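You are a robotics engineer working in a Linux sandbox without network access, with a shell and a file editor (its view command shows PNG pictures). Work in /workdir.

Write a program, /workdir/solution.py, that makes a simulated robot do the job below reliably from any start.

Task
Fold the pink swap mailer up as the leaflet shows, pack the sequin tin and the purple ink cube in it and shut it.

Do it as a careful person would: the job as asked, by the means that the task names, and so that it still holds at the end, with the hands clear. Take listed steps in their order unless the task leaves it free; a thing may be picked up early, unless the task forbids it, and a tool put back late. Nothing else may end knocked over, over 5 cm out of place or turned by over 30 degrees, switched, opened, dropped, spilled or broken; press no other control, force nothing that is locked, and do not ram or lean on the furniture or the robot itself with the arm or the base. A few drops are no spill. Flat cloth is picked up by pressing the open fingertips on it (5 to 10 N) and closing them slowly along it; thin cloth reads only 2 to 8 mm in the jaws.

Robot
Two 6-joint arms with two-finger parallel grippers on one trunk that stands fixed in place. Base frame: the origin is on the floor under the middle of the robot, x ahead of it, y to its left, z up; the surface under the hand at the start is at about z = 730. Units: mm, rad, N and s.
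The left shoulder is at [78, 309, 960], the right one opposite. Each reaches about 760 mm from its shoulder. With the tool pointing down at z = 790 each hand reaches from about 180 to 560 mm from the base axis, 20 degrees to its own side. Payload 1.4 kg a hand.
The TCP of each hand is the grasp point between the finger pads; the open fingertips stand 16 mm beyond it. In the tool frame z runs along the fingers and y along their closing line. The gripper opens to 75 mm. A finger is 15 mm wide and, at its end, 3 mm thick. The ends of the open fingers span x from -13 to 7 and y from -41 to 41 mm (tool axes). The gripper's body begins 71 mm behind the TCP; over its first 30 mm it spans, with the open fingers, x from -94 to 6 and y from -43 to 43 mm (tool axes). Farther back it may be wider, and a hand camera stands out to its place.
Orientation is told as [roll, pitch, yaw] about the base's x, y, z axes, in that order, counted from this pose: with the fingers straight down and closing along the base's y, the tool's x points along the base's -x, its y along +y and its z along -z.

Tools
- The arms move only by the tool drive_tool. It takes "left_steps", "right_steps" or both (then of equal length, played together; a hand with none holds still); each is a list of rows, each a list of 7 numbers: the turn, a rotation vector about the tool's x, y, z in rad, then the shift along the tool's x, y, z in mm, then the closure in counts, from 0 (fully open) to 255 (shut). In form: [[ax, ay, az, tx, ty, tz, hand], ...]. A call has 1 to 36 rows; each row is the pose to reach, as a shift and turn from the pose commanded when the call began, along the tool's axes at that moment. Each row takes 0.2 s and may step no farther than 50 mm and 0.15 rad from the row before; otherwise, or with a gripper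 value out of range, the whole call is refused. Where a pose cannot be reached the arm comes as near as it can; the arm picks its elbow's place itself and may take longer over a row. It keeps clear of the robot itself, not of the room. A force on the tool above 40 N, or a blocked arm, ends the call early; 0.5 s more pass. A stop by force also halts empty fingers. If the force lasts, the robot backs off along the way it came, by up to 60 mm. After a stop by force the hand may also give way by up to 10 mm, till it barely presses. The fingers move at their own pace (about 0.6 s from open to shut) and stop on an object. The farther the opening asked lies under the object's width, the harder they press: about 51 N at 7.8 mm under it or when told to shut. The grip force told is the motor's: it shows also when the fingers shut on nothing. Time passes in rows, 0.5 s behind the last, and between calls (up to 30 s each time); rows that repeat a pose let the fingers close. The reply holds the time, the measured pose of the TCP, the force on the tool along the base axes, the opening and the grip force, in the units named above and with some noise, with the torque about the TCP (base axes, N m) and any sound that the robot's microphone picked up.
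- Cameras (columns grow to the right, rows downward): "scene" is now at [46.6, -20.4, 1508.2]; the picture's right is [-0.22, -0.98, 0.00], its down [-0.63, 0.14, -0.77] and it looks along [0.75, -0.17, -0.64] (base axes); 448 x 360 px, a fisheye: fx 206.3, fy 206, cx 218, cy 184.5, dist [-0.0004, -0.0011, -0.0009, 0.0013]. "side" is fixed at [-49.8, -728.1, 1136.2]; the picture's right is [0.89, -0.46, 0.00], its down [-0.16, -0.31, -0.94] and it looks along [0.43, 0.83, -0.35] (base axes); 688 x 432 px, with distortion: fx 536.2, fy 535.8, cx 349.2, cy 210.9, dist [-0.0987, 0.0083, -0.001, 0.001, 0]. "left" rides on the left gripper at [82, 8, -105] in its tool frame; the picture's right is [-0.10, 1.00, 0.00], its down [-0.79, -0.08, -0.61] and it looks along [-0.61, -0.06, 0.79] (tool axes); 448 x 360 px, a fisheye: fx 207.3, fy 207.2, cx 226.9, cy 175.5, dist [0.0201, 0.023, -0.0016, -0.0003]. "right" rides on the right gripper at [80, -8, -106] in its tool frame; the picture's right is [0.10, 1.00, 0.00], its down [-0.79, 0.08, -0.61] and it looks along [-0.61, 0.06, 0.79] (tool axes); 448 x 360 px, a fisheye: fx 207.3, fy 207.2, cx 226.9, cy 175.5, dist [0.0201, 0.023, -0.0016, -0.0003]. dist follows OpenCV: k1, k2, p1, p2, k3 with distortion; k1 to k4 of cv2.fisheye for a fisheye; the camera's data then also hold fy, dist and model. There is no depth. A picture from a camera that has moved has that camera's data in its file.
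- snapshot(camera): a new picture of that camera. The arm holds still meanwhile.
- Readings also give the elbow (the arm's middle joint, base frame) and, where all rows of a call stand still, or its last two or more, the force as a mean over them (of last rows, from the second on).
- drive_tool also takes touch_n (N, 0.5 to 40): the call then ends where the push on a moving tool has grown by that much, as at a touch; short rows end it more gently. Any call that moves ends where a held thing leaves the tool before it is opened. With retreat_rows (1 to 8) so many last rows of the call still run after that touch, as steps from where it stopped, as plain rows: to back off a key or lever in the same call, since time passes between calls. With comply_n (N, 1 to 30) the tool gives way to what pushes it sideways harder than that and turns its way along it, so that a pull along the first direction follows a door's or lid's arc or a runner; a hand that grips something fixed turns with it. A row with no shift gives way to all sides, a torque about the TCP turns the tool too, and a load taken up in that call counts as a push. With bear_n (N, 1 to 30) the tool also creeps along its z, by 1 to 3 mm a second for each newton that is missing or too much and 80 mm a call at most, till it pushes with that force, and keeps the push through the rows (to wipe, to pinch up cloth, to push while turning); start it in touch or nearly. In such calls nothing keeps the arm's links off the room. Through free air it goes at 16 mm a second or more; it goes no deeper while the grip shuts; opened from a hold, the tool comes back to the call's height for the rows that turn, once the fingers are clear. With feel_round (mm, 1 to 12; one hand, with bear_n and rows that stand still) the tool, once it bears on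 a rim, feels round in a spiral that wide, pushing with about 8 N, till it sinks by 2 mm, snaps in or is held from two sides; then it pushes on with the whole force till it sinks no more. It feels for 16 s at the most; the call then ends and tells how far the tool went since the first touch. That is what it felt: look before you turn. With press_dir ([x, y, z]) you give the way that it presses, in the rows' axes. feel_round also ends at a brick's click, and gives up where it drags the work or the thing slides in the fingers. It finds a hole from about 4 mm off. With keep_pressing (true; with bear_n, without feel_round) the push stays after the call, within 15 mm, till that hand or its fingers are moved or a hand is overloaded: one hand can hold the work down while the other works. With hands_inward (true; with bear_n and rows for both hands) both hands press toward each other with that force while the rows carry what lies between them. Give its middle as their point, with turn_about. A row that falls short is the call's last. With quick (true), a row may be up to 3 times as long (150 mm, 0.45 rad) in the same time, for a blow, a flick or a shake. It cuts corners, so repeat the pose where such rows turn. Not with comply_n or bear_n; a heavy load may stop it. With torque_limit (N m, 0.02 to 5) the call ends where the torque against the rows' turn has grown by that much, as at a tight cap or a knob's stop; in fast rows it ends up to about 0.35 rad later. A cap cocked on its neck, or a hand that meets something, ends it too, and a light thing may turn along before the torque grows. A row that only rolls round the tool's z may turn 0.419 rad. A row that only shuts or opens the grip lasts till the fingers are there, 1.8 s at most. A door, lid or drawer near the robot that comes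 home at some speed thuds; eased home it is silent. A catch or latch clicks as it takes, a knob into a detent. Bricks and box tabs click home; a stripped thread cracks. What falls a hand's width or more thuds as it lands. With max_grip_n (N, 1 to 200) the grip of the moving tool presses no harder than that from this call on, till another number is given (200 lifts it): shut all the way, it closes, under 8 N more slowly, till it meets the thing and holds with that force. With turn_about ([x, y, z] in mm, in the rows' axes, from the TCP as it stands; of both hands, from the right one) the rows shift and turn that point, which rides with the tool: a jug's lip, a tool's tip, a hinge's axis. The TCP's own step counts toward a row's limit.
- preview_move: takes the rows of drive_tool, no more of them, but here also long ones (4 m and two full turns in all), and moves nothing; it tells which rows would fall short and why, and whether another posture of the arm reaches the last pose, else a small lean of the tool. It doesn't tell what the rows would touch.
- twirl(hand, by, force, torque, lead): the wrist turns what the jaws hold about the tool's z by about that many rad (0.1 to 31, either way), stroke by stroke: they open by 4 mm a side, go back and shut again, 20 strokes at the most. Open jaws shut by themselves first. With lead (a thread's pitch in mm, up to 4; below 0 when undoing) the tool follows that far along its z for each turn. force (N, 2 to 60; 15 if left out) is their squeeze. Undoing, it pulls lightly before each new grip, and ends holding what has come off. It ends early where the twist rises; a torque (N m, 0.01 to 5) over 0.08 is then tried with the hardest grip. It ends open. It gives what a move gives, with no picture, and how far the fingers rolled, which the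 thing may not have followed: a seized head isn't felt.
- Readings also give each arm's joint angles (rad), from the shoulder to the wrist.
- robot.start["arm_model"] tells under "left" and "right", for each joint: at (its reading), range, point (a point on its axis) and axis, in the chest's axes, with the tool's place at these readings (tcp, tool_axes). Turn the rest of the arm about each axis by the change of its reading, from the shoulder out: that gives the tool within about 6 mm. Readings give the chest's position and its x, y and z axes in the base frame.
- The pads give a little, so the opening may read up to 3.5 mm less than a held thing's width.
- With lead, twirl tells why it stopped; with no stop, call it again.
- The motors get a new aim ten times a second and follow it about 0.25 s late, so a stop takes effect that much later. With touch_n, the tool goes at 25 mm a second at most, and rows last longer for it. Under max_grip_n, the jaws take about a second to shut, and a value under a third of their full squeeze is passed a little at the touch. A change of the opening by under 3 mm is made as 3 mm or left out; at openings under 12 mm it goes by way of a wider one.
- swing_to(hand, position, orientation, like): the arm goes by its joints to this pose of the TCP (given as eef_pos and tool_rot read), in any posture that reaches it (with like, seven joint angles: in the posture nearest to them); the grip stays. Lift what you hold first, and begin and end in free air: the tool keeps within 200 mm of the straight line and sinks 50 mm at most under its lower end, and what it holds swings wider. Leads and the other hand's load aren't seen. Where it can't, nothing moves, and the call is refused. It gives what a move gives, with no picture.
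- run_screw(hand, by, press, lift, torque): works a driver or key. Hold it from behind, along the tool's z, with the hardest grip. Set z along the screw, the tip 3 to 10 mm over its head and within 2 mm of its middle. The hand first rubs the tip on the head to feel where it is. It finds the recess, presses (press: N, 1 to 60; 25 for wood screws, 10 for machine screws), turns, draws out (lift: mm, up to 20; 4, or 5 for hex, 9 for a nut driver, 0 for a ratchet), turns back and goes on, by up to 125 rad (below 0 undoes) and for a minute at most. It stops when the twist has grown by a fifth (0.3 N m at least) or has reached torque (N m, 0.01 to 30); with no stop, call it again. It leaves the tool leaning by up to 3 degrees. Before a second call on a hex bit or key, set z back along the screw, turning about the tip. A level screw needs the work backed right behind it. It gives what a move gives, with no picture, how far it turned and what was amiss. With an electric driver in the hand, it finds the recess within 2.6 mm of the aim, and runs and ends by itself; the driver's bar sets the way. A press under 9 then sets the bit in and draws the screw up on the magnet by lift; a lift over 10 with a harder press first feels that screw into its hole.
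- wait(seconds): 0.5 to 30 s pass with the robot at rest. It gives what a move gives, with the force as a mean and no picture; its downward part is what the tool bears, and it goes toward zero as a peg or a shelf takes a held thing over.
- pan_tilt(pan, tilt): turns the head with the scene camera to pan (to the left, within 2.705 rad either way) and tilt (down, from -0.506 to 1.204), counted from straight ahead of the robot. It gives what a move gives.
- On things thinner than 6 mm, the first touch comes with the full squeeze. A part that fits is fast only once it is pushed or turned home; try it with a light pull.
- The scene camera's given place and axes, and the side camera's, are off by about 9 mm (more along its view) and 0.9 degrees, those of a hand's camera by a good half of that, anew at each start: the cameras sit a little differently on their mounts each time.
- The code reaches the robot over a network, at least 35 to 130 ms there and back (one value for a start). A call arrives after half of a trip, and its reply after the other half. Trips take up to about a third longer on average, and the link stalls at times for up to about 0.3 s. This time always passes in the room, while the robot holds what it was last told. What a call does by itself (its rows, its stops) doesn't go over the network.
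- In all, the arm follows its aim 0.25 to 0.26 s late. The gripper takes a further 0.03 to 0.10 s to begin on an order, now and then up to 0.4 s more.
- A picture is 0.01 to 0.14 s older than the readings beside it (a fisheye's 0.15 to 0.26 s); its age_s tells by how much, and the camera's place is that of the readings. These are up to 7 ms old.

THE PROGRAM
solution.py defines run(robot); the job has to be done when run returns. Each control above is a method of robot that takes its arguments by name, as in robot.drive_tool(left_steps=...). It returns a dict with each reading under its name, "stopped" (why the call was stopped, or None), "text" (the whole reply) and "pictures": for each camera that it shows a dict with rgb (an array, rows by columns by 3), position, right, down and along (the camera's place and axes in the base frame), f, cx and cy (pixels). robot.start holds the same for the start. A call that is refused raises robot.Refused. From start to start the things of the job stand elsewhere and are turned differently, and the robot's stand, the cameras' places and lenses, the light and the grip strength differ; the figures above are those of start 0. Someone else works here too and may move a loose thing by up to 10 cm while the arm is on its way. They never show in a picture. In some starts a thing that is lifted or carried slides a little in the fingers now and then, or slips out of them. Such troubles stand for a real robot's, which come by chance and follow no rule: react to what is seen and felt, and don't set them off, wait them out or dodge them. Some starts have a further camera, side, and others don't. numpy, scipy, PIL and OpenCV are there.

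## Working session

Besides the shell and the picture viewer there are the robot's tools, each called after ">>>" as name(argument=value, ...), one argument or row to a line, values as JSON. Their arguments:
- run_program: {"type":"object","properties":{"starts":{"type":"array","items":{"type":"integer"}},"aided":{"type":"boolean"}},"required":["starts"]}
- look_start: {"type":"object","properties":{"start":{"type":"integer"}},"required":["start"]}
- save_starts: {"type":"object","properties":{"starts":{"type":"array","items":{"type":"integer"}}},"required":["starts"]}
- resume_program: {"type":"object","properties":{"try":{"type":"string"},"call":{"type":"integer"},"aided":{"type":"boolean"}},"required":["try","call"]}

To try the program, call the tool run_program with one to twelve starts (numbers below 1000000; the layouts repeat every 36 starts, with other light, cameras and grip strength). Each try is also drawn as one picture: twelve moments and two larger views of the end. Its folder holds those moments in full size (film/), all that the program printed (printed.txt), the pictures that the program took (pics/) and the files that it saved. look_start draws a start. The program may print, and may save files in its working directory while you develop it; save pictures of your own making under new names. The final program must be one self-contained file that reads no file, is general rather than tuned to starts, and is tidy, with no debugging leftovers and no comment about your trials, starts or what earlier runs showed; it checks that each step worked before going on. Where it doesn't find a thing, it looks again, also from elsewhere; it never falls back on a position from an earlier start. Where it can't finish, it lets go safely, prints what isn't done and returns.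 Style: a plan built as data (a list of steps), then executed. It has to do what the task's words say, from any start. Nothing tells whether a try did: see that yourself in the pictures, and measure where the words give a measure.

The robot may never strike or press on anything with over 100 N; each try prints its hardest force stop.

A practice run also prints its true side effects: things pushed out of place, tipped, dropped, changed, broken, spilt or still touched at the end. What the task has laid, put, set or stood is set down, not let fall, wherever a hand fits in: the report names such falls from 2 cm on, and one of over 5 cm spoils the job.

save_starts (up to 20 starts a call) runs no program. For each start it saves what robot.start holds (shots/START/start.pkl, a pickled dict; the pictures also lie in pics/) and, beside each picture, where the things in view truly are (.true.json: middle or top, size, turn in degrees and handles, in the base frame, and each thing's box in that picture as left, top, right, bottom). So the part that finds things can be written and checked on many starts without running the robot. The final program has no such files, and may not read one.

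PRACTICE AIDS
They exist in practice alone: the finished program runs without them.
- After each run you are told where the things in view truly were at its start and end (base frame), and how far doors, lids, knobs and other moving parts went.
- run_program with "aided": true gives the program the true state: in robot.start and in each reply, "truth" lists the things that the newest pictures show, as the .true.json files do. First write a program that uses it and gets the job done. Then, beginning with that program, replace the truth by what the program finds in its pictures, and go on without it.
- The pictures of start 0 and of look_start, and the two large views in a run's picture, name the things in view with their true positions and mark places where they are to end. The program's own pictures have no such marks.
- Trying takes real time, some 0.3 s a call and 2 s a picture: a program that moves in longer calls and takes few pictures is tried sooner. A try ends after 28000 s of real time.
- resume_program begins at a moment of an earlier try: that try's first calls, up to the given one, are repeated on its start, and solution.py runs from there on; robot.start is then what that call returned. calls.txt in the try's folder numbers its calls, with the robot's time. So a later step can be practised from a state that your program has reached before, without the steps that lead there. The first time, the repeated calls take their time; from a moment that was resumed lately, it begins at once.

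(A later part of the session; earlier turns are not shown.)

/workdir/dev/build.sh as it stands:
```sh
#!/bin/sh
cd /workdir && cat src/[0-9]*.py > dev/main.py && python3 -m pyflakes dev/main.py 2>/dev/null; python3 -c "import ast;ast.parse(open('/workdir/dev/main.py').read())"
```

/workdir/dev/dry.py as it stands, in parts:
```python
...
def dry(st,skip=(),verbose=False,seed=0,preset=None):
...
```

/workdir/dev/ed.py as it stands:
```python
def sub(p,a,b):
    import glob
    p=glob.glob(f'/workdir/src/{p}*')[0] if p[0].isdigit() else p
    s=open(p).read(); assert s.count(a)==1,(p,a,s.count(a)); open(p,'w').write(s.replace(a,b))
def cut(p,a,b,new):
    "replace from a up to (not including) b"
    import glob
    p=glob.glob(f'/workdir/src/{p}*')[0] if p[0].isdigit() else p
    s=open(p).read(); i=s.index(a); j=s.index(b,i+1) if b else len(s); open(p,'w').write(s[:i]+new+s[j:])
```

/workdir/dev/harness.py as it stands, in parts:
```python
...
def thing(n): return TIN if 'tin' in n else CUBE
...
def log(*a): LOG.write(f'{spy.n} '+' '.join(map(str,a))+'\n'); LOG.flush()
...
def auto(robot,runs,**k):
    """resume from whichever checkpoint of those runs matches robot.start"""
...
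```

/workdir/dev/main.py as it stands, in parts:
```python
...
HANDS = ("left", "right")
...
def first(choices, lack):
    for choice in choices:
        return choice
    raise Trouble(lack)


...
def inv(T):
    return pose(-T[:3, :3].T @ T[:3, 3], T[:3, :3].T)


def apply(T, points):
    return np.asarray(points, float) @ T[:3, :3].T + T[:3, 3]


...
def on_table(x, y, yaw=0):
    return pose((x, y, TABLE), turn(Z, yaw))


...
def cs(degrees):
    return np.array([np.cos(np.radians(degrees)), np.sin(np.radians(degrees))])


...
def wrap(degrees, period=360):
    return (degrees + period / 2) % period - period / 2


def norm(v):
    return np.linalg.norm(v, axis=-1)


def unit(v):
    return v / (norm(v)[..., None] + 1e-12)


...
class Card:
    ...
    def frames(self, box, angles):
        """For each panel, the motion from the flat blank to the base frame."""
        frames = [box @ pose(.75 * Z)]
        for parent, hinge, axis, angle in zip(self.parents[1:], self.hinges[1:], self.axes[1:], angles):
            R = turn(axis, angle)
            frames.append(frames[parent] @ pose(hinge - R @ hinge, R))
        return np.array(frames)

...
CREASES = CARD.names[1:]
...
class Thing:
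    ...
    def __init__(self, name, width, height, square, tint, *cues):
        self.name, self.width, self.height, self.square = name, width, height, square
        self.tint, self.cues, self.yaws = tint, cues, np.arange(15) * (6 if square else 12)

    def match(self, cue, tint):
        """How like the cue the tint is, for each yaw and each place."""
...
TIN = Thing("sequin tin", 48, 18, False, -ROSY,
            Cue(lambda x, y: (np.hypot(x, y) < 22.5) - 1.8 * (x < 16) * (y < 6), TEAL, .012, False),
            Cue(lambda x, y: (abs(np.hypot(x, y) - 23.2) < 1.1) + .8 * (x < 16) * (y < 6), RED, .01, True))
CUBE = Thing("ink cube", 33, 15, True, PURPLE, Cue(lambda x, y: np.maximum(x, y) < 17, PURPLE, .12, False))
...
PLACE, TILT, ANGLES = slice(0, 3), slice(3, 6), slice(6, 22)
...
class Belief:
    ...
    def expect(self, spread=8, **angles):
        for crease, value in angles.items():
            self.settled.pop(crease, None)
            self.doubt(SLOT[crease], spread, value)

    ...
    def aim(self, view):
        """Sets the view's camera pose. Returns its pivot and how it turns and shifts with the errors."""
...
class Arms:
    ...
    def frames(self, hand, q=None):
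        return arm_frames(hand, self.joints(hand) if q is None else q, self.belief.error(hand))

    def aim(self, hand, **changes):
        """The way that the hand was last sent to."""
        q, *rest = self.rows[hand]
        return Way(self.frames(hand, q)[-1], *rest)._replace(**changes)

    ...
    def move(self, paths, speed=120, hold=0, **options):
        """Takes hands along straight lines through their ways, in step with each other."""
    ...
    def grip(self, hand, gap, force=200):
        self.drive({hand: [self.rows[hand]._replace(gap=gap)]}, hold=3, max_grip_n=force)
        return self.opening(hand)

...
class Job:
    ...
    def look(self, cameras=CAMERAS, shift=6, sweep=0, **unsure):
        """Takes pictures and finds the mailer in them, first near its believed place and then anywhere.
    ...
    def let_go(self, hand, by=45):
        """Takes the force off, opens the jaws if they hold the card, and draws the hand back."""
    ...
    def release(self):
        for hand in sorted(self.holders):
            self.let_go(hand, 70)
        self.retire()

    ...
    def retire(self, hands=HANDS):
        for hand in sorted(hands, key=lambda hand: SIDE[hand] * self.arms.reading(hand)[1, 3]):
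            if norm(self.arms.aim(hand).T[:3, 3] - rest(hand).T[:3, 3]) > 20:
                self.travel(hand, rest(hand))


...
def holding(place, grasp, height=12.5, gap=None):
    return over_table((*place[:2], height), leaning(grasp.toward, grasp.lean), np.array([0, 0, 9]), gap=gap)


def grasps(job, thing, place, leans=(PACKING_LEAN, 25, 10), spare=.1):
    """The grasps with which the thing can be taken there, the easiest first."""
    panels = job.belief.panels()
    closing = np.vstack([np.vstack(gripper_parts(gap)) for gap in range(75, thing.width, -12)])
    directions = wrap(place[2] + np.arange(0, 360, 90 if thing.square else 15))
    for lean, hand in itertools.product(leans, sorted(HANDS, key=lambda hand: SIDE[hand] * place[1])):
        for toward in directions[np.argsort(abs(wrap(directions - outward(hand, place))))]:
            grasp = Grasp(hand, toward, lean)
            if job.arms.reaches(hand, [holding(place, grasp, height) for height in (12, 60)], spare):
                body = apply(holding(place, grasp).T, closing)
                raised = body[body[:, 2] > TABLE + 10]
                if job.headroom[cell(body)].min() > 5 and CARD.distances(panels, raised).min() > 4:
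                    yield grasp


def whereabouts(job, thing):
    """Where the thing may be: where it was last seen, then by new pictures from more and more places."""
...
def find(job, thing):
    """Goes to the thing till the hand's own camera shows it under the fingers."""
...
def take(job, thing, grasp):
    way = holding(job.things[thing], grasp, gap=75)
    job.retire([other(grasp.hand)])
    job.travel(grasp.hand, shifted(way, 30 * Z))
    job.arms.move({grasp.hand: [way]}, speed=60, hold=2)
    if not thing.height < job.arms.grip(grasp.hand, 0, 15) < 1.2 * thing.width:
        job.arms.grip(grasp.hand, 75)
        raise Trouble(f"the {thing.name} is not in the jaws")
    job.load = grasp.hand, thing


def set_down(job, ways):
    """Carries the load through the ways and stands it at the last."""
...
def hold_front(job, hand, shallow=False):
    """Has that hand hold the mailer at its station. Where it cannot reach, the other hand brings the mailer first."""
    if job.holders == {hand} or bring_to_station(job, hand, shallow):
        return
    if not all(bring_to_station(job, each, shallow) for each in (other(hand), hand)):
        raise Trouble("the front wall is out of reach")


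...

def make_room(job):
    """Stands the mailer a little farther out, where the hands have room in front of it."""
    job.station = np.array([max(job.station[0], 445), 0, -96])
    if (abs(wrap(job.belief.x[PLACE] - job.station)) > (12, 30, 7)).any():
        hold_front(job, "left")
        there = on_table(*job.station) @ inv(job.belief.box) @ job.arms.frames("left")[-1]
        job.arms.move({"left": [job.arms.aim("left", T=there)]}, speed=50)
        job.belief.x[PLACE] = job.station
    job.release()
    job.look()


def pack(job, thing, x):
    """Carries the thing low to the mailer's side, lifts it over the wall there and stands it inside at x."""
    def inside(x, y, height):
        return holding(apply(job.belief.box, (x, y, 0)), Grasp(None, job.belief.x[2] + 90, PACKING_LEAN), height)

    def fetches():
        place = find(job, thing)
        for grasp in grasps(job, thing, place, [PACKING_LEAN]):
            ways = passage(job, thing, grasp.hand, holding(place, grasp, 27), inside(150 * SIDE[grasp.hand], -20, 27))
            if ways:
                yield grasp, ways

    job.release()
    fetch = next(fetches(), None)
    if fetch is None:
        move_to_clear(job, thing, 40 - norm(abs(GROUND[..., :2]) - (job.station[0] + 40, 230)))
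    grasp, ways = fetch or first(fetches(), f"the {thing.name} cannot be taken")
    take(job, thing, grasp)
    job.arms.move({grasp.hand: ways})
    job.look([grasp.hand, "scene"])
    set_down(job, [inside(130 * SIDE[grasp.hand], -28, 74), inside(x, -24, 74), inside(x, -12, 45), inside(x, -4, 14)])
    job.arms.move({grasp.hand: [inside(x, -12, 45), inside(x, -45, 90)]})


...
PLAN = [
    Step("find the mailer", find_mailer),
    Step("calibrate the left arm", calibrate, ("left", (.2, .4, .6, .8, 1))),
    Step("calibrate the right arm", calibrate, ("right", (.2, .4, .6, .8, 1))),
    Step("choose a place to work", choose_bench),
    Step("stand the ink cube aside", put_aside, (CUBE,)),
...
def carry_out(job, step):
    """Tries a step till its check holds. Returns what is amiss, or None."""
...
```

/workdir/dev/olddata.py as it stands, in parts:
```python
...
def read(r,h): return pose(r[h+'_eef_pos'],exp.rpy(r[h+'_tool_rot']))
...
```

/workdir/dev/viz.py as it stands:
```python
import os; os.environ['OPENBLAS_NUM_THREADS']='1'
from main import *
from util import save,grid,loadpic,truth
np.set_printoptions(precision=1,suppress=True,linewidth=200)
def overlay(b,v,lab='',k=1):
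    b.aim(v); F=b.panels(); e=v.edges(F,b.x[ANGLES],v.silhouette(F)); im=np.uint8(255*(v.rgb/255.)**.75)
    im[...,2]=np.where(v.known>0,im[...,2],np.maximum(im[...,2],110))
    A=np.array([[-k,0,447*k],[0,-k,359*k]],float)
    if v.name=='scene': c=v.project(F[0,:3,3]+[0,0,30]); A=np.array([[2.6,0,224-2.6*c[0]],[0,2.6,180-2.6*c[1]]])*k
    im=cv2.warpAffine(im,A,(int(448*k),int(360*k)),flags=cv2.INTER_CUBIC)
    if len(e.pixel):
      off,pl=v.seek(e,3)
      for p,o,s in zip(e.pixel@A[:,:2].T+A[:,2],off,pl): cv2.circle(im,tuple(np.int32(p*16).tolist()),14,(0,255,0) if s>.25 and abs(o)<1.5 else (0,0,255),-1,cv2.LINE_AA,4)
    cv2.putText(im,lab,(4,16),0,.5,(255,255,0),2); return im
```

```bash
cd /workdir && cat dev/dry.py | cut -c1-220
```

```text
"""kinematic dry run of the whole plan: perfect looks, no physics"""
import sys,traceback; sys.path.insert(0,'/workdir/dev')
from viz import *
import main,pickle
class Mock:
    class Refused(Exception): pass
    def __init__(s,st):
        s.start=dict(st); s.r={k:v for k,v in st.items() if k!='pictures'}; s.r['stopped']=None; s.n=0; s.rows=0
        s.T={h:pose(st[h+'_eef_pos'],Rotation.from_euler('xyz',st[h+'_tool_rot']).as_matrix()@leaning(0,0)) for h in HANDS}
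    def drive_tool(s,**k):
        s.n+=1
        for h in HANDS:
            if h+'_steps' in k:
                r=np.vstack([np.zeros(7),k[h+'_steps']]); d=np.diff(r,axis=0); n=len(d)
                assert norm(d[:,3:6]).max()<50 and max(norm(rotvec(spin(a[:3]).T@spin(b[:3]))) for a,b in zip(r,r[1:]))<.15,'step too long'
                s.T[h]=s.T[h]@pose(r[-1,3:6],spin(r[-1,:3])); s.r[h+'_eef_pos']=s.T[h][:3,3]; s.r[h+'_tool_rot']=Rotation.from_matrix(s.T[h][:3,:3]@leaning(0,0).T).as_euler('xyz')
                s.r[h+'_finger_gap']=max(75-r[-1,6]/3.4,33 if k.get('max_grip_n')==15 else 1)
        s.rows+=n
        return dict(s.r,heard='click')
    def wait(s,**k): return dict(s.r)
    pan_tilt=wait
REST=dict(front=18,back=34,lid=4)
STAT={}
def dry(st,skip=(),verbose=False,seed=0,preset=None):
    T=truth(st); robot=Mock(pickle.load(open(f'/workdir/shots/{st}/start.pkl','rb'))); job=Job(robot); b=job.belief; m=T['pink swap mailer']; pics=[0]
    rng=np.random.default_rng(st+100*seed)
    for h in HANDS:
        b.mount[h]=inv(job.arms.reading(h))@View(h,robot.start['pictures'][h]).told; b.x[ERRORS[h]]=rng.normal(size=56)*error_spread()*.75*(seed>0)
    b.x[PLACE]=*m['centre'][:2],m['yaw']; job.found=True
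    for t,n in ((TIN,'sequin tin'),(CUBE,'purple ink cube')): job.things[t]=np.array([*T[n]['centre'][:2],T[n]['yaw']])
    def look(cameras=CAMERAS,shift=0,sweep=0,**u):
        pics[0]+=len(cameras)
        for c,(lo,hi) in u.items(): b.expect(**{c:90 if (c,hi)==('lid',92) else 5 if (c,hi)==('lid',30) else (lo+hi)/2})
        if u.get('lid')==(25,65): b.x[0]-=24; b.x[SLOT['lid']]=38
        return [type('V',(),dict(told=np.eye(4),rgb=0))]
    job.look=look; job.view=lambda c:pics.__setitem__(0,pics[0]+1)
    edge={27:360,32:340,24:320}.get(st,230); far={20:595,28:595,30:600}.get(st,edge+450)
    def survey(c=0):
        job.inland=distance_to(~((GROUND[...,0]>edge)&(GROUND[...,1]>{8:-340,20:-340}.get(st,-500))&(GROUND[...,1]<400))); job.headroom=distance_to((GROUND[...,0]>far)&(abs(GROUND[...,1])<170))
    job.survey=survey; main.camera_mount=lambda v,p,m,g:b.mount['left']; Thing.sightings=lambda t,v,c:iter([(.9,job.things[t])])
    worst={}; drive0=job.arms.drive
    def drive(rows,*a,**k):
        for h,line in rows.items():
            for i,r in enumerate(line):
                F=job.arms.command(h,r); q,room=joints_for(h,F[-1]); j=np.minimum(q-LIMITS[:,0],LIMITS[:,1]-q).argmin(); B=arm_balls(F)
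                worst[h[0]]=min(worst.get(h[0],(9,0)),(round(float(room),2),int(j)))
                worst['ped']=min(worst.get('ped',999),int(gap_to_pedestal(B)))
                if 1: worst['arms']=min(worst.get('arms',999),int(gap_between(B,arm_balls(job.arms.command(other(h),rows[other(h)][i] if other(h) in rows else job.arms.rows[other(h)])))))
        drive0(rows,*a,**k)
    job.arms.drive=drive
    if preset: survey(0); preset(job)
    for k,step in enumerate(PLAN):
        worst.clear()
        if k in skip: continue
        try: step.action(job,*step.arguments)
        except (Trouble,AssertionError) as e:
            print(st,'FAIL',k,step.name,e,worst,[f'{f.name}:{f.lineno}' for f in traceback.extract_tb(e.__traceback__)[1:3]]); return
        STAT.setdefault(step.name,[]).append(dict(worst))
        if verbose: print(k,step.name,worst,robot.n,pics)
if __name__=='__main__':
    a=sys.argv[1:]
    for s in eval(a[0]): dry(s,verbose='v' in a,seed=int(a[1]),skip=(1,2,7,8)*('q' in a))
    if 's' in a:
        for n,L in STAT.items(): print(n[:32],{k:sorted(w[k] for w in L if k in w)[:1+2*(len(k)>1)] for k in ('l','r','ped','arms') if any(k in w for w in L)})
```

```bash
cd /workdir && cat > dev/near.py <<'E'
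"""can a thing be packed from anywhere round the box? kinematic"""
import sys; sys.path.insert(0,'/workdir/dev')
from dry import *
import io,contextlib
def case(thing,x,y,yaw):
    def preset(job):
        b=job.belief; job.bench=np.array([400,-8,3.]); job.station=np.array([445,0,-96.]); b.x[PLACE]=job.station
        b.expect(**{c:89 for c in CREASES}); b.expect(lid=-12,tuck=78,left_wing=92,right_wing=92)
        job.things={TIN:np.array([330,-330,0.]),CUBE:np.array([400,330,0.])}
        if thing is CUBE: job.things[TIN]=np.r_[apply(b.box,(25,-4,0))[:2],0]
        job.things[thing]=np.r_[apply(b.box,(x,y,0))[:2],yaw]
    o=io.StringIO()
    with contextlib.redirect_stdout(o): dry(1,skip=[k for k in range(30) if k!=23+(thing is CUBE)],seed=1,preset=preset)
    s=o.getvalue()
    return '.' if not s else 'f' if 'not found' in s else 'p' if 'no free place' in s else 'w' if 'free way' in s else 't' if 'be taken' in s else '?'
t={'tin':TIN,'cube':CUBE}[sys.argv[1]]; sg=1 if t is TIN else -1
for yaw in ([0] if t is TIN else [-6,16,39,62]):
    r=24 if t is TIN else 16.5*abs(cs(yaw+6)).sum()
    print(t.name,yaw,' | '.join(''.join(case(t,sg*(82+r+d),y,yaw) for d in (0,6,12,20,30,45)) for y in (-45,-20,10,40)),'front',''.join(case(t,sg*x,-52-r-d,yaw) for x in (0,60) for d in (0,10,25)),flush=True)
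E
(time python3 dev/near.py tin > /tmp/n1) 2>&1 | grep real & timeout 560 python3 dev/near.py cube > /tmp/n2; wait; cat /tmp/n1 /tmp/n2
```

```text
real	0m32.703s
sequin tin 0 ...... | ...... | ...... | ...... front ......
ink cube -6 ...... | ...... | f..... | f..... front ......
ink cube 16 ...... | f..... | ff.... | ff.... front f..f..
ink cube 39 f..... | fff... | fff... | fff... front ff.ff.
ink cube 62 ff.... | ff.... | ff.... | ff.... front f..f..
```

```bash
cd /workdir && python3 - <<'E'
import sys; sys.path.insert(0,'dev')
from ed import *
sub('45','''        self.tint, self.cues, self.yaws = tint, cues, np.arange(15) * (6 if square else 12)
''','''        self.tint, self.cues, self.yaws = tint, cues, np.arange(15) * (6 if square else 12)
        self.gap = min(round(1.55 * width), 75)  # of the jaws that reach for it
''')
sub('82','range(75, thing.width, -12)','range(thing.gap, thing.width, -8)')
sub('82','way = holding(job.things[thing], grasp, gap=75)','way = holding(job.things[thing], grasp, gap=thing.gap)')
sub('82','job.arms.grip(grasp.hand, 75)','job.arms.grip(grasp.hand, thing.gap)')
E
sh dev/build.sh; (python3 dev/near.py tin > /tmp/n1) & timeout 560 python3 dev/near.py cube > /tmp/n2; wait; cat /tmp/n1 /tmp/n2; grep -h "move take" runs/100_*/log.txt | cut -c1-70 | head -12;  grep -h "see find.*cube" runs/100_*/log.txt | cut -c1-120 | head -8
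```

```text
sequin tin 0 ...... | ...... | ...... | ...... front ......
ink cube -6 ...... | ...... | f..... | f..... front ......
ink cube 16 ...... | f..... | f..... | f..... front f..f..
ink cube 39 f..... | ff.... | ff.... | ff.... front ff.ff.
ink cube 62 f..... | f..... | ff.... | ff.... front f..f..
62 move take:1230 r lag [-1.5 -1.6 -1.8] F [-0.4 -0.2  0.4] g 75.0
142 move take_tuck:1347 l lag [-0.4 -2.4 -1.8] F [-0.1  0.4  1.1] g 49
404 move take:1230 r lag [1.2 0.6 1. ] F [ 0.6 -0.3  0.4] g 74.8
423 move take:1230 l lag [-0.1 -0.7 -0.6] F [ 0.3  0.4 -0.3] g 74.6
51 move take:1230 l lag [-0.1  0.1 -2.7] F [-0.3 -0.2  0.7] g 75.0
66 move take:1230 r lag [-0.  -0.7 -1.4] F [-1.2  0.3 -0.2] g 75.0
152 move take_tuck:1347 l lag [-0.9 -1.1 -0.7] F [-0.6 -0.1  1.2] g 49
420 move take:1230 r lag [-0.9 -1.9 -1. ] F [-0.1 -0.5  0.1] g 75.0
439 move take:1230 l lag [ 0.7 -2.2 -2.7] F [0.1 0.6 0.4] g 75.0
52 move take:1230 l lag [-1.7 -0.2 -0.9] F [0.2 0.1 1.2] g 75.1
67 move take:1230 r lag [ 0.6 -0.6 -0.1] F [-1.1 -0.   0.1] g 75.1
159 move take_tuck:1347 l lag [-1.4 -1.2 -0.2] F [1.5 1.4 0.7] g 49.9
49 see find:1216 ink cube l 0.86[396. 342.  12.] 0.06[366. 279.  78.] true ([398.0, 340.0, 739.0], 0)
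52 see find:1216 ink cube l 0.84[396. 342.  12.] 0.22[298. 427.   6.] true ([398.0, 340.0, 739.0], 0)
421 see find:1216 ink cube l 0.82[392. 343.  12.] 0.09[377. 437.   0.] true ([398.0, 340.0, 739.0], 0)
49 see find:1216 ink cube l 0.85[548. 184.  30.] 0.25[521. 126.   6.] true ([545.0, 195.0, 739.0], 0)
437 see find:1216 ink cube l 0.66[591. 239.  84.] 0.13[623. 233.  72.] true ([597.0, 246.0, 739.0], 0)
49 see find:1216 ink cube r 0.70[271. 239.  24.] 0.38[224. 158.   0.] true ([271.0, 240.0, 739.0], 0)
444 see find:1216 ink cube r 0.65[264. 282.  84.] 0.29[212. 333.   0.] true ([265.0, 288.0, 739.0], 0)
455 see find:1216 ink cube l 0.82[464. 228.  84.] 0.07[537. 201.  78.] true ([467.0, 228.0, 739.0], 0)
```

```bash
cd /workdir && python3 - <<'E'
import sys; sys.path.insert(0,'dev')
from ed import *
sub('45','''        self.gap = min(round(1.55 * width), 75)  # of the jaws that reach for it
''','')
sub('82','range(thing.gap, thing.width, -8)','range(75, thing.width, -12)')
sub('82','grasp, gap=thing.gap)','grasp, gap=75)')
sub('82','job.arms.grip(grasp.hand, thing.gap)','job.arms.grip(grasp.hand, 75)')
cut('88','def make_room(','def pack(','''def stand_mailer(job, place):
    if (abs(wrap(job.belief.x[PLACE] - place)) > (12, 30, 7)).any():
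        hold_front(job, "left")
        there = on_table(*place) @ inv(job.belief.box) @ job.arms.frames("left")[-1]
        job.arms.move({"left": [job.arms.aim("left", T=there)]}, speed=50)
        job.belief.x[PLACE] = place
    job.release()
    job.look()


def make_room(job):
    """Stands the mailer a little farther out, where the hands have room in front of it."""
    job.station = np.array([max(job.station[0], 445), 0, -96])
    stand_mailer(job, job.station)


def clear_of(job, thing):
    """Slides the mailer away from the thing if that lies too close to it to be gripped."""
    place = first(whereabouts(job, thing), f"the {thing.name} is not found")
    away = job.belief.x[:2] - place[:2]
    if norm(away) < 140 and not any(grasps(job, thing, place)):
        stand_mailer(job, job.station + (*35 * unit(away), 0))


''')
sub('88','''    fetch = next(fetches(), None)
''','''    clear_of(job, thing)
    fetch = next(fetches(), None)
''')
E
sh dev/build.sh; diff dev/main.py dev/sol_100.py | grep -c '^[<>]'; (python3 dev/near.py tin > /tmp/n1) & timeout 560 python3 dev/near.py cube > /tmp/n2; wait; cat /tmp/n1 /tmp/n2; grep -h "STEP 2[345]" runs/100_start2010/log.txt runs/100_start1304/log.txt  runs/100_start2073/log.txt
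```

```text
25
sequin tin 0 ...... | ...... | ...... | ...... front ......
ink cube -6 ...... | ...... | ...... | ...... front ......
ink cube 16 ...... | ...... | ...... | ...... front ......
ink cube 39 ...... | ...... | ...... | ...... front ......
ink cube 62 ...... | ...... | ...... | ...... front ......
429 STEP 23 pack the sequin tin
448 STEP 24 pack the ink cube
467 STEP 25 bend the lid forward
415 STEP 23 pack the sequin tin
434 STEP 24 pack the ink cube
453 STEP 25 bend the lid forward
421 STEP 23 pack the sequin tin
440 STEP 24 pack the ink cube
470 STEP 25 bend the lid forward
```

```bash
cd /workdir && python3 - <<'E'
import sys; sys.path.insert(0,'dev')
from ed import *
sub('88','stand_mailer(job, job.station + (*35 * unit(away), 0))','stand_mailer(job, job.belief.x[PLACE] + (*35 * unit(away), 0))')
E
sh dev/build.sh; cat > solution.py <<'E'
import sys; sys.path.insert(0,'/workdir/dev')
import harness, main
from main import *
def f(job):
    k=23 if job.things[TIN][1]<-100 else 24
    t,sg=(TIN,1) if k==23 else (CUBE,-1)
    place=find(job,t); g=next(g for g in grasps(job,t,place) if g.hand==HANDS[sg>0]); take(job,t,g)
    spot=apply(job.belief.box,(sg*128,5,0)); there=g._replace(toward=sg*(80 if t is TIN else 50))
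    set_down(job,[holding(place,g,27),holding(apply(job.belief.box,(sg*170,5,0)),there,27),holding(spot,there,27),holding(spot,there)])
    job.let_go(g.hand); job.retire()
    stand_mailer(job,job.belief.x[PLACE]+(0,-sg*34,0)); del job.things[t]
    harness.log('SETUP',[(n,x['centre'],x['yaw']) for n,x in harness.spy.T.items() if n in('pink swap mailer','sequin tin','purple ink cube')])
    for step in PLAN[k:]:
        harness.log('STEP',step.name)
        if main.carry_out(job,step): print('FAILED',step.name); break
def run(robot): harness.auto(robot,'100',first=99,extra=f)
E
```

```text
(no output)
```

>>> resume_program(
  try="100_start2010",
  call=448,
  aided=true,
)

```text
start 2010: the program ran to its end; ended at 1063 s after 139 calls; force stops 0; side effects: none; picture: runs/101_start2010/film.png
truly, at the start (base frame, mm): pink swap mailer middle [407.0, 107.0, 731.0], turned 179.0 degrees; sequin tin middle [422.0, -187.0, 739.0], turned -19.0 degrees; pink swap mailer inside top [407.0, 103.0, 732.0], turned 179.0 degrees; purple ink cube middle [591.0, 332.0, 739.0], turned -96.0 degrees; pink swap mailer right lid wing middle [315.0, -42.0, 731.0], turned to 0.0 degrees (shut 90.0, open 0.0); teal pennant middle [332.0, 535.0, 738.0], turned -90.0 degrees; pink pennant middle [332.0, 635.0, 738.0], turned -90.0 degrees; pink swap mailer right back ear middle [306.0, 35.0, 731.0], turned to 0.0 degrees (shut 90.0, open 0.0); yellow pennant middle [402.0, 585.0, 738.0], turned -90.0 degrees; pink swap mailer lid middle [405.0, -42.0, 731.0], turned to -0.0 degrees (shut 90.0, open 0.0); purple pennant middle [402.0, 510.0, 738.0], turned -90.0 degrees; pink swap mailer tuck flap middle [403.0, -113.0, 731.0], turned to -0.0 degrees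 (shut 90.0, open 0.0); beige release board middle [437.0, 582.0, 732.0], turned -90.0 degrees; pink swap mailer back wall middle [406.0, 32.0, 731.0], turned to -0.0 degrees (shut 90.0, open 0.0); pink swap mailer right wall top middle [276.0, 109.0, 731.0], turned to -0.0 degrees (shut 90.0, open 0.0); pink swap mailer right outer wall middle [302.0, 109.0, 731.0], turned to -0.0 degrees (shut 90.0, open 0.0)
truly, at the end (base frame, mm): pink swap mailer middle [427.0, 14.0, 731.0], turned -95.0 degrees; sequin tin middle [415.0, -10.0, 741.0], turned -43.0 degrees; pink swap mailer inside top [431.0, 14.0, 732.0], turned -95.0 degrees; purple ink cube middle [419.0, 42.0, 741.0], turned -95.0 degrees; teal pennant middle [332.0, 535.0, 738.0], turned -90.0 degrees; purple pennant middle [402.0, 510.0, 738.0], turned -90.0 degrees; yellow pennant middle [402.0, 585.0, 738.0], turned -90.0 degrees; letter r sticker middle [472.0, 535.0, 738.0], turned -90.0 degrees; beige release board middle [437.0, 582.0, 732.0], turned -90.0 degrees; pink pennant middle [332.0, 635.0, 738.0], turned -90.0 degrees; letter t sticker middle [542.0, 510.0, 738.0], turned -90.0 degrees; letter c sticker middle [472.0, 635.0, 738.0], turned -90.0 degrees; letter u sticker middle [542.0, 585.0, 738.0], turned -90.0 degrees; pink swap mailer left wall top middle [434.0, 92.0, 779.0], turned to 88.4 degrees (shut 90.0, open 0.0); pink swap mailer left front ear middle [404.0, 95.0, 754.0], turned to 89.4 degrees (shut 90.0, open 0.0); pink swap mailer left outer wall middle [434.0, 95.0, 755.0], turned to 89.4 degrees (shut 90.0, open 0.0)
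truly, parts that move: pink swap mailer right lid wing turns from 90 (shut) to 0 (open) degrees: 0 at the start, 0 to 162.5 on the way, 95 at the end; pink swap mailer right back ear turns from 90 (shut) to 0 (open) degrees: 0 at the start, -57.7 to 147.7 on the way, 89.4 at the end; pink swap mailer lid turns from 90 (shut) to 0 (open) degrees: -0 at the start, -37.1 to 90.9 on the way, 90.9 at the end; pink swap mailer tuck flap turns from 90 (shut) to 0 (open) degrees: -0 at the start, -10.3 to 121.5 on the way, 88.6 at the end; pink swap mailer back wall turns from 90 (shut) to 0 (open) degrees: -0 at the start, -0.1 to 157.1 on the way, 91.4 at the end; pink swap mailer right wall top turns from 90 (shut) to 0 (open) degrees: -0 at the start, -0 to 103.3 on the way, 89 at the end; pink swap mailer right outer wall turns from 90 (shut) to 0 (open) degrees: -0 at the start, -0 to 90.5 on the way, 89.4 at the end; pink swap mailer right inner wall turns from 90 (shut) to 0 (open) degrees: -0 at the start, -0 to 106.8 on the way, 90.2 at the end
resume 100_start2010 ck_448.pkl 0.82
```

>>> resume_program(
  try="100_start1304",
  call=415,
  aided=true,
)

```text
start 1304: the program ran to its end; ended at 1043 s after 146 calls; force stops 0; side effects: none; picture: runs/102_start1304/film.png
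truly, at the start (base frame, mm): pink swap mailer middle [347.0, 42.0, 731.0], turned -96.0 degrees; sequin tin middle [397.0, -184.0, 739.0], turned -117.0 degrees; pink swap mailer inside top [351.0, 42.0, 732.0], turned -96.0 degrees; purple ink cube middle [545.0, 195.0, 739.0], turned 31.0 degrees; teal pennant middle [332.0, 685.0, 738.0], turned -90.0 degrees; purple pennant middle [402.0, 660.0, 738.0], turned -90.0 degrees; yellow pennant middle [402.0, 735.0, 738.0], turned -90.0 degrees; letter r sticker middle [472.0, 685.0, 738.0], turned -90.0 degrees; beige release board middle [437.0, 732.0, 732.0], turned -90.0 degrees; pink pennant middle [332.0, 785.0, 738.0], turned -90.0 degrees; letter t sticker middle [542.0, 660.0, 738.0], turned -90.0 degrees; letter c sticker middle [472.0, 785.0, 738.0], turned -90.0 degrees; letter u sticker middle [542.0, 735.0, 738.0], turned -90.0 degrees; pink swap mailer left inner wall middle [363.0, 198.0, 731.0], turned to -0.0 degrees (shut 90.0, open 0.0); pink swap mailer left wall top middle [360.0, 173.0, 731.0], turned to -0.0 degrees (shut 90.0, open 0.0); pink swap mailer right inner wall middle [331.0, -114.0, 731.0], turned to -0.0 degrees (shut 90.0, open 0.0)
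truly, at the end (base frame, mm): pink swap mailer middle [418.0, 12.0, 731.0], turned -95.0 degrees; sequin tin middle [408.0, -16.0, 741.0], turned -141.0 degrees; pink swap mailer inside top [422.0, 11.0, 732.0], turned -95.0 degrees; purple ink cube middle [426.0, 35.0, 741.0], turned -7.0 degrees; purple pennant middle [402.0, 660.0, 738.0], turned -90.0 degrees; teal pennant middle [332.0, 685.0, 738.0], turned -90.0 degrees; pink swap mailer left front ear middle [396.0, 93.0, 754.0], turned to 89.4 degrees (shut 90.0, open 0.0); pink swap mailer left wall top middle [425.0, 90.0, 779.0], turned to 89.3 degrees (shut 90.0, open 0.0); pink swap mailer left outer wall middle [425.0, 93.0, 755.0], turned to 89.4 degrees (shut 90.0, open 0.0); pink swap mailer right wall top middle [411.0, -67.0, 779.0], turned to 88.0 degrees (shut 90.0, open 0.0); pink swap mailer left inner wall middle [425.0, 87.0, 756.0], turned to 89.8 degrees (shut 90.0, open 0.0); pink swap mailer left lid wing middle [423.0, 83.0, 759.0], turned to 93.1 degrees (shut 90.0, open 0.0); letter r sticker middle [472.0, 685.0, 738.0], turned -90.0 degrees; pink swap mailer right outer wall middle [411.0, -69.0, 755.0], turned to 89.4 degrees (shut 90.0, open 0.0); pink swap mailer right inner wall middle [411.0, -64.0, 756.0], turned to 91.1 degrees (shut 90.0, open 0.0); pink swap mailer left back ear middle [453.0, 88.0, 753.0], turned to 89.4 degrees (shut 90.0, open 0.0)
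truly, parts that move: pink swap mailer left inner wall turns from 90 (shut) to 0 (open) degrees: -0 at the start, -0 to 107.6 on the way, 89.8 at the end; pink swap mailer left wall top turns from 90 (shut) to 0 (open) degrees: -0 at the start, -0.1 to 102.7 on the way, 89.3 at the end; pink swap mailer right inner wall turns from 90 (shut) to 0 (open) degrees: -0 at the start, -0 to 109.2 on the way, 91.1 at the end; pink swap mailer left front ear turns from 90 (shut) to 0 (open) degrees: -0 at the start, -0 to 156.1 on the way, 89.4 at the end; pink swap mailer left outer wall turns from 90 (shut) to 0 (open) degrees: -0 at the start, -0 to 90.5 on the way, 89.4 at the end; pink swap mailer left back ear turns from 90 (shut) to 0 (open) degrees: 0 at the start, -63.3 to 146.8 on the way, 89.4 at the end; pink swap mailer front wall turns from 90 (shut) to 0 (open) degrees: 0 at the start, 0 to 91.1 on the way, 89.1 at the end; pink swap mailer right wall top turns from 90 (shut) to 0 (open) degrees: -0 at the start, -0 to 103.3 on the way, 88 at the end
resume 100_start1304 ck_415.pkl 0.81
```

```bash
cd /workdir && cp dev/main.py solution.py && cp dev/main.py dev/sol_102.py && for d in runs/101_* runs/102_*; do sed -n '/SETUP/,/STEP bend/p' $d/log.txt | grep -v "let_go\|TIGHT" | grep "SETUP\|see\|look stand\|look check\|take\|look pack" | cut -c1-175 | head -12; grep " look " $d/log.txt | tail -1 | cut -c1-120; done; awk 'length>120' solution.py; python3 - <<'E'
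import ast,re,collections
s=open('/workdir/solution.py').read(); t=ast.parse(s)
names=[n.name for n in ast.walk(t) if isinstance(n,(ast.FunctionDef,ast.ClassDef))]+[x.id for n in t.body if isinstance(n,ast.Assign) for x in ast.walk(n) if isinstance(x,ast.Name) and isinstance(x.ctx,ast.Store)]
names+=[n.attr for n in ast.walk(t) if isinstance(n,ast.Attribute) and isinstance(n.ctx,ast.Store)]
print('unused',[n for n in set(names) if len(re.findall(r'\b'+n+r'\b',s))<2])
for f in ast.walk(t):
    if isinstance(f,ast.FunctionDef):
        st={x.id for x in ast.walk(f) if isinstance(x,ast.Name) and isinstance(x.ctx,ast.Store)}|{a.arg for a in f.args.args}
        ld={x.id for x in ast.walk(f) if isinstance(x,ast.Name) and isinstance(x.ctx,ast.Load)}
        top={n.name for n in t.body if isinstance(n,ast.FunctionDef)}
        if st-ld-{'_','self'}: print('unused in',f.name,st-ld-{'_','self'})
        if st&top: print('shadows',f.name,st&top)
E
```

```text
482 SETUP [('pink swap mailer', [452.0, 34.0, 731.0], -97.0), ('sequin tin', [443.0, 14.0, 741.0], -46.0), ('purple ink cube', [475.0, 137.0, 739.0], -140.0)]
483 see likely:1192 ink cube l 0.67[462. 131.  36.] 0.36[177. 247.  60.] true ([475.0, 137.0, 739.0], 0)
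484 see likely:1192 ink cube r 0.44[ 234. -481.    0.] 0.34[ 259. -564.   48.] true ([475.0, 137.0, 739.0], 0)
485 see likely:1192 ink cube s 0.43[463. 131.  48.] 0.32[172. 421.  18.] true ([475.0, 137.0, 739.0], 0)
507 look stand_mailer:1618 lrs [0.88] [436.  -5. -98.] d [-11.5  -4.5  -1.1]  L=-11 T=72 LW=98 RW=92/88 
508 see likely:1192 ink cube l 0.72[462. 134.  36.] 0.35[177. 246.  66.] true ([475.0, 137.0, 739.0], 0)
509 see likely:1192 ink cube r 0.44[ 236. -481.    0.] 0.34[ 271. -564.   48.] true ([475.0, 137.0, 739.0], 0)
510 see likely:1192 ink cube s 0.32[172. 402.  72.] 0.31[463. 129.  36.] true ([475.0, 137.0, 739.0], 0)
513 see find:1216 ink cube l 0.85[464. 131.  42.] 0.23[406.  19.   0.] true ([475.0, 137.0, 739.0], 0)
515 move take:1230 l lag [-0.  -0.3 -2.5] F [-0.9 -0.1  0.2] g 75.0
520 look pack:1655 ls [0.89] [436.  -6. -98.] d [-11.9  -6.2  -0.8]  L=-11/-12 T=73/72 LW=98/97 RW=90 
529 look check:1784 lrs [0.88] [437.  -8. -98.] d [-10.8  -5.   -0.9]  L=-12 T=73 LW=97 RW=92/88 
587 look shut:1753 lrs [0.96] [417.  11. -95.] d [-10.2  -3.   -0.3]  L=92 T=84 LW=96 RW=92 
449 SETUP [('pink swap mailer', [434.0, -27.0, 731.0], -96.0), ('sequin tin', [426.0, -133.0, 739.0], -54.0), ('purple ink cube', [597.0, 246.0, 739.0], -6.0)]
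450 see likely:1192 sequin tin l 0.27[309. 617.  84.] 0.25[171. 204.  96.] true ([426.0, -133.0, 739.0], 0)
451 see likely:1192 sequin tin r 0.40[ 427. -137.  120.] 0.26[ 228. -286.   84.] true ([426.0, -133.0, 739.0], 0)
452 see likely:1192 sequin tin s 0.34[ 428. -138.  132.] 0.27[ 100. -327.    0.] true ([426.0, -133.0, 739.0], 0)
453 see likely:1192 sequin tin l 0.25[171. 204.  96.] 0.24[564. 638.  60.] true ([426.0, -133.0, 739.0], 0)
454 see likely:1192 sequin tin r 0.41[ 427. -137.  120.] 0.26[ 228. -284.   84.] true ([426.0, -133.0, 739.0], 0)
455 see likely:1192 sequin tin s 0.36[ 116. -341.   96.] 0.32[ 428. -138.  132.] true ([426.0, -133.0, 739.0], 0)
458 see find:1216 sequin tin r 0.75[ 428. -134.  132.] 0.16[473. -38.  72.] true ([426.0, -133.0, 739.0], 0)
460 move take:1230 r lag [ 0.4 -2.1 -1.9] F [-0.6  0.1 -0.1] g 74.5
468 see find:1216 sequin tin r 0.67[ 478. -221.   60.] 0.20[ 411. -313.    0.] true ([478.0, -220.0, 739.0], 0)
470 move take:1230 r lag [ 0.5 -2.3 -1.1] F [ 0.4 -0.2 -0.3] g 74.8
475 look pack:1655 rs [0.96] [423.  -6. -97.] d [ 3.5 -1.4 -1.1]  L=-8/-10 T=70/70 LW=95 RW=95/94 
561 look shut:1753 lrs [0.97] [422.   9. -96.] d [ 3.9 -2.8 -1.1]  L=92 T=84 LW=92/93 RW=97 
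unused ['__call__', 'run', '__getitem__']
shadows camera_mount {'outward'}
shadows __init__ {'outward'}
shadows label_at {'cell'}
shadows search {'turned'}
shadows aim {'rest'}
shadows drive {'first'}
shadows pad {'pinch'}
```

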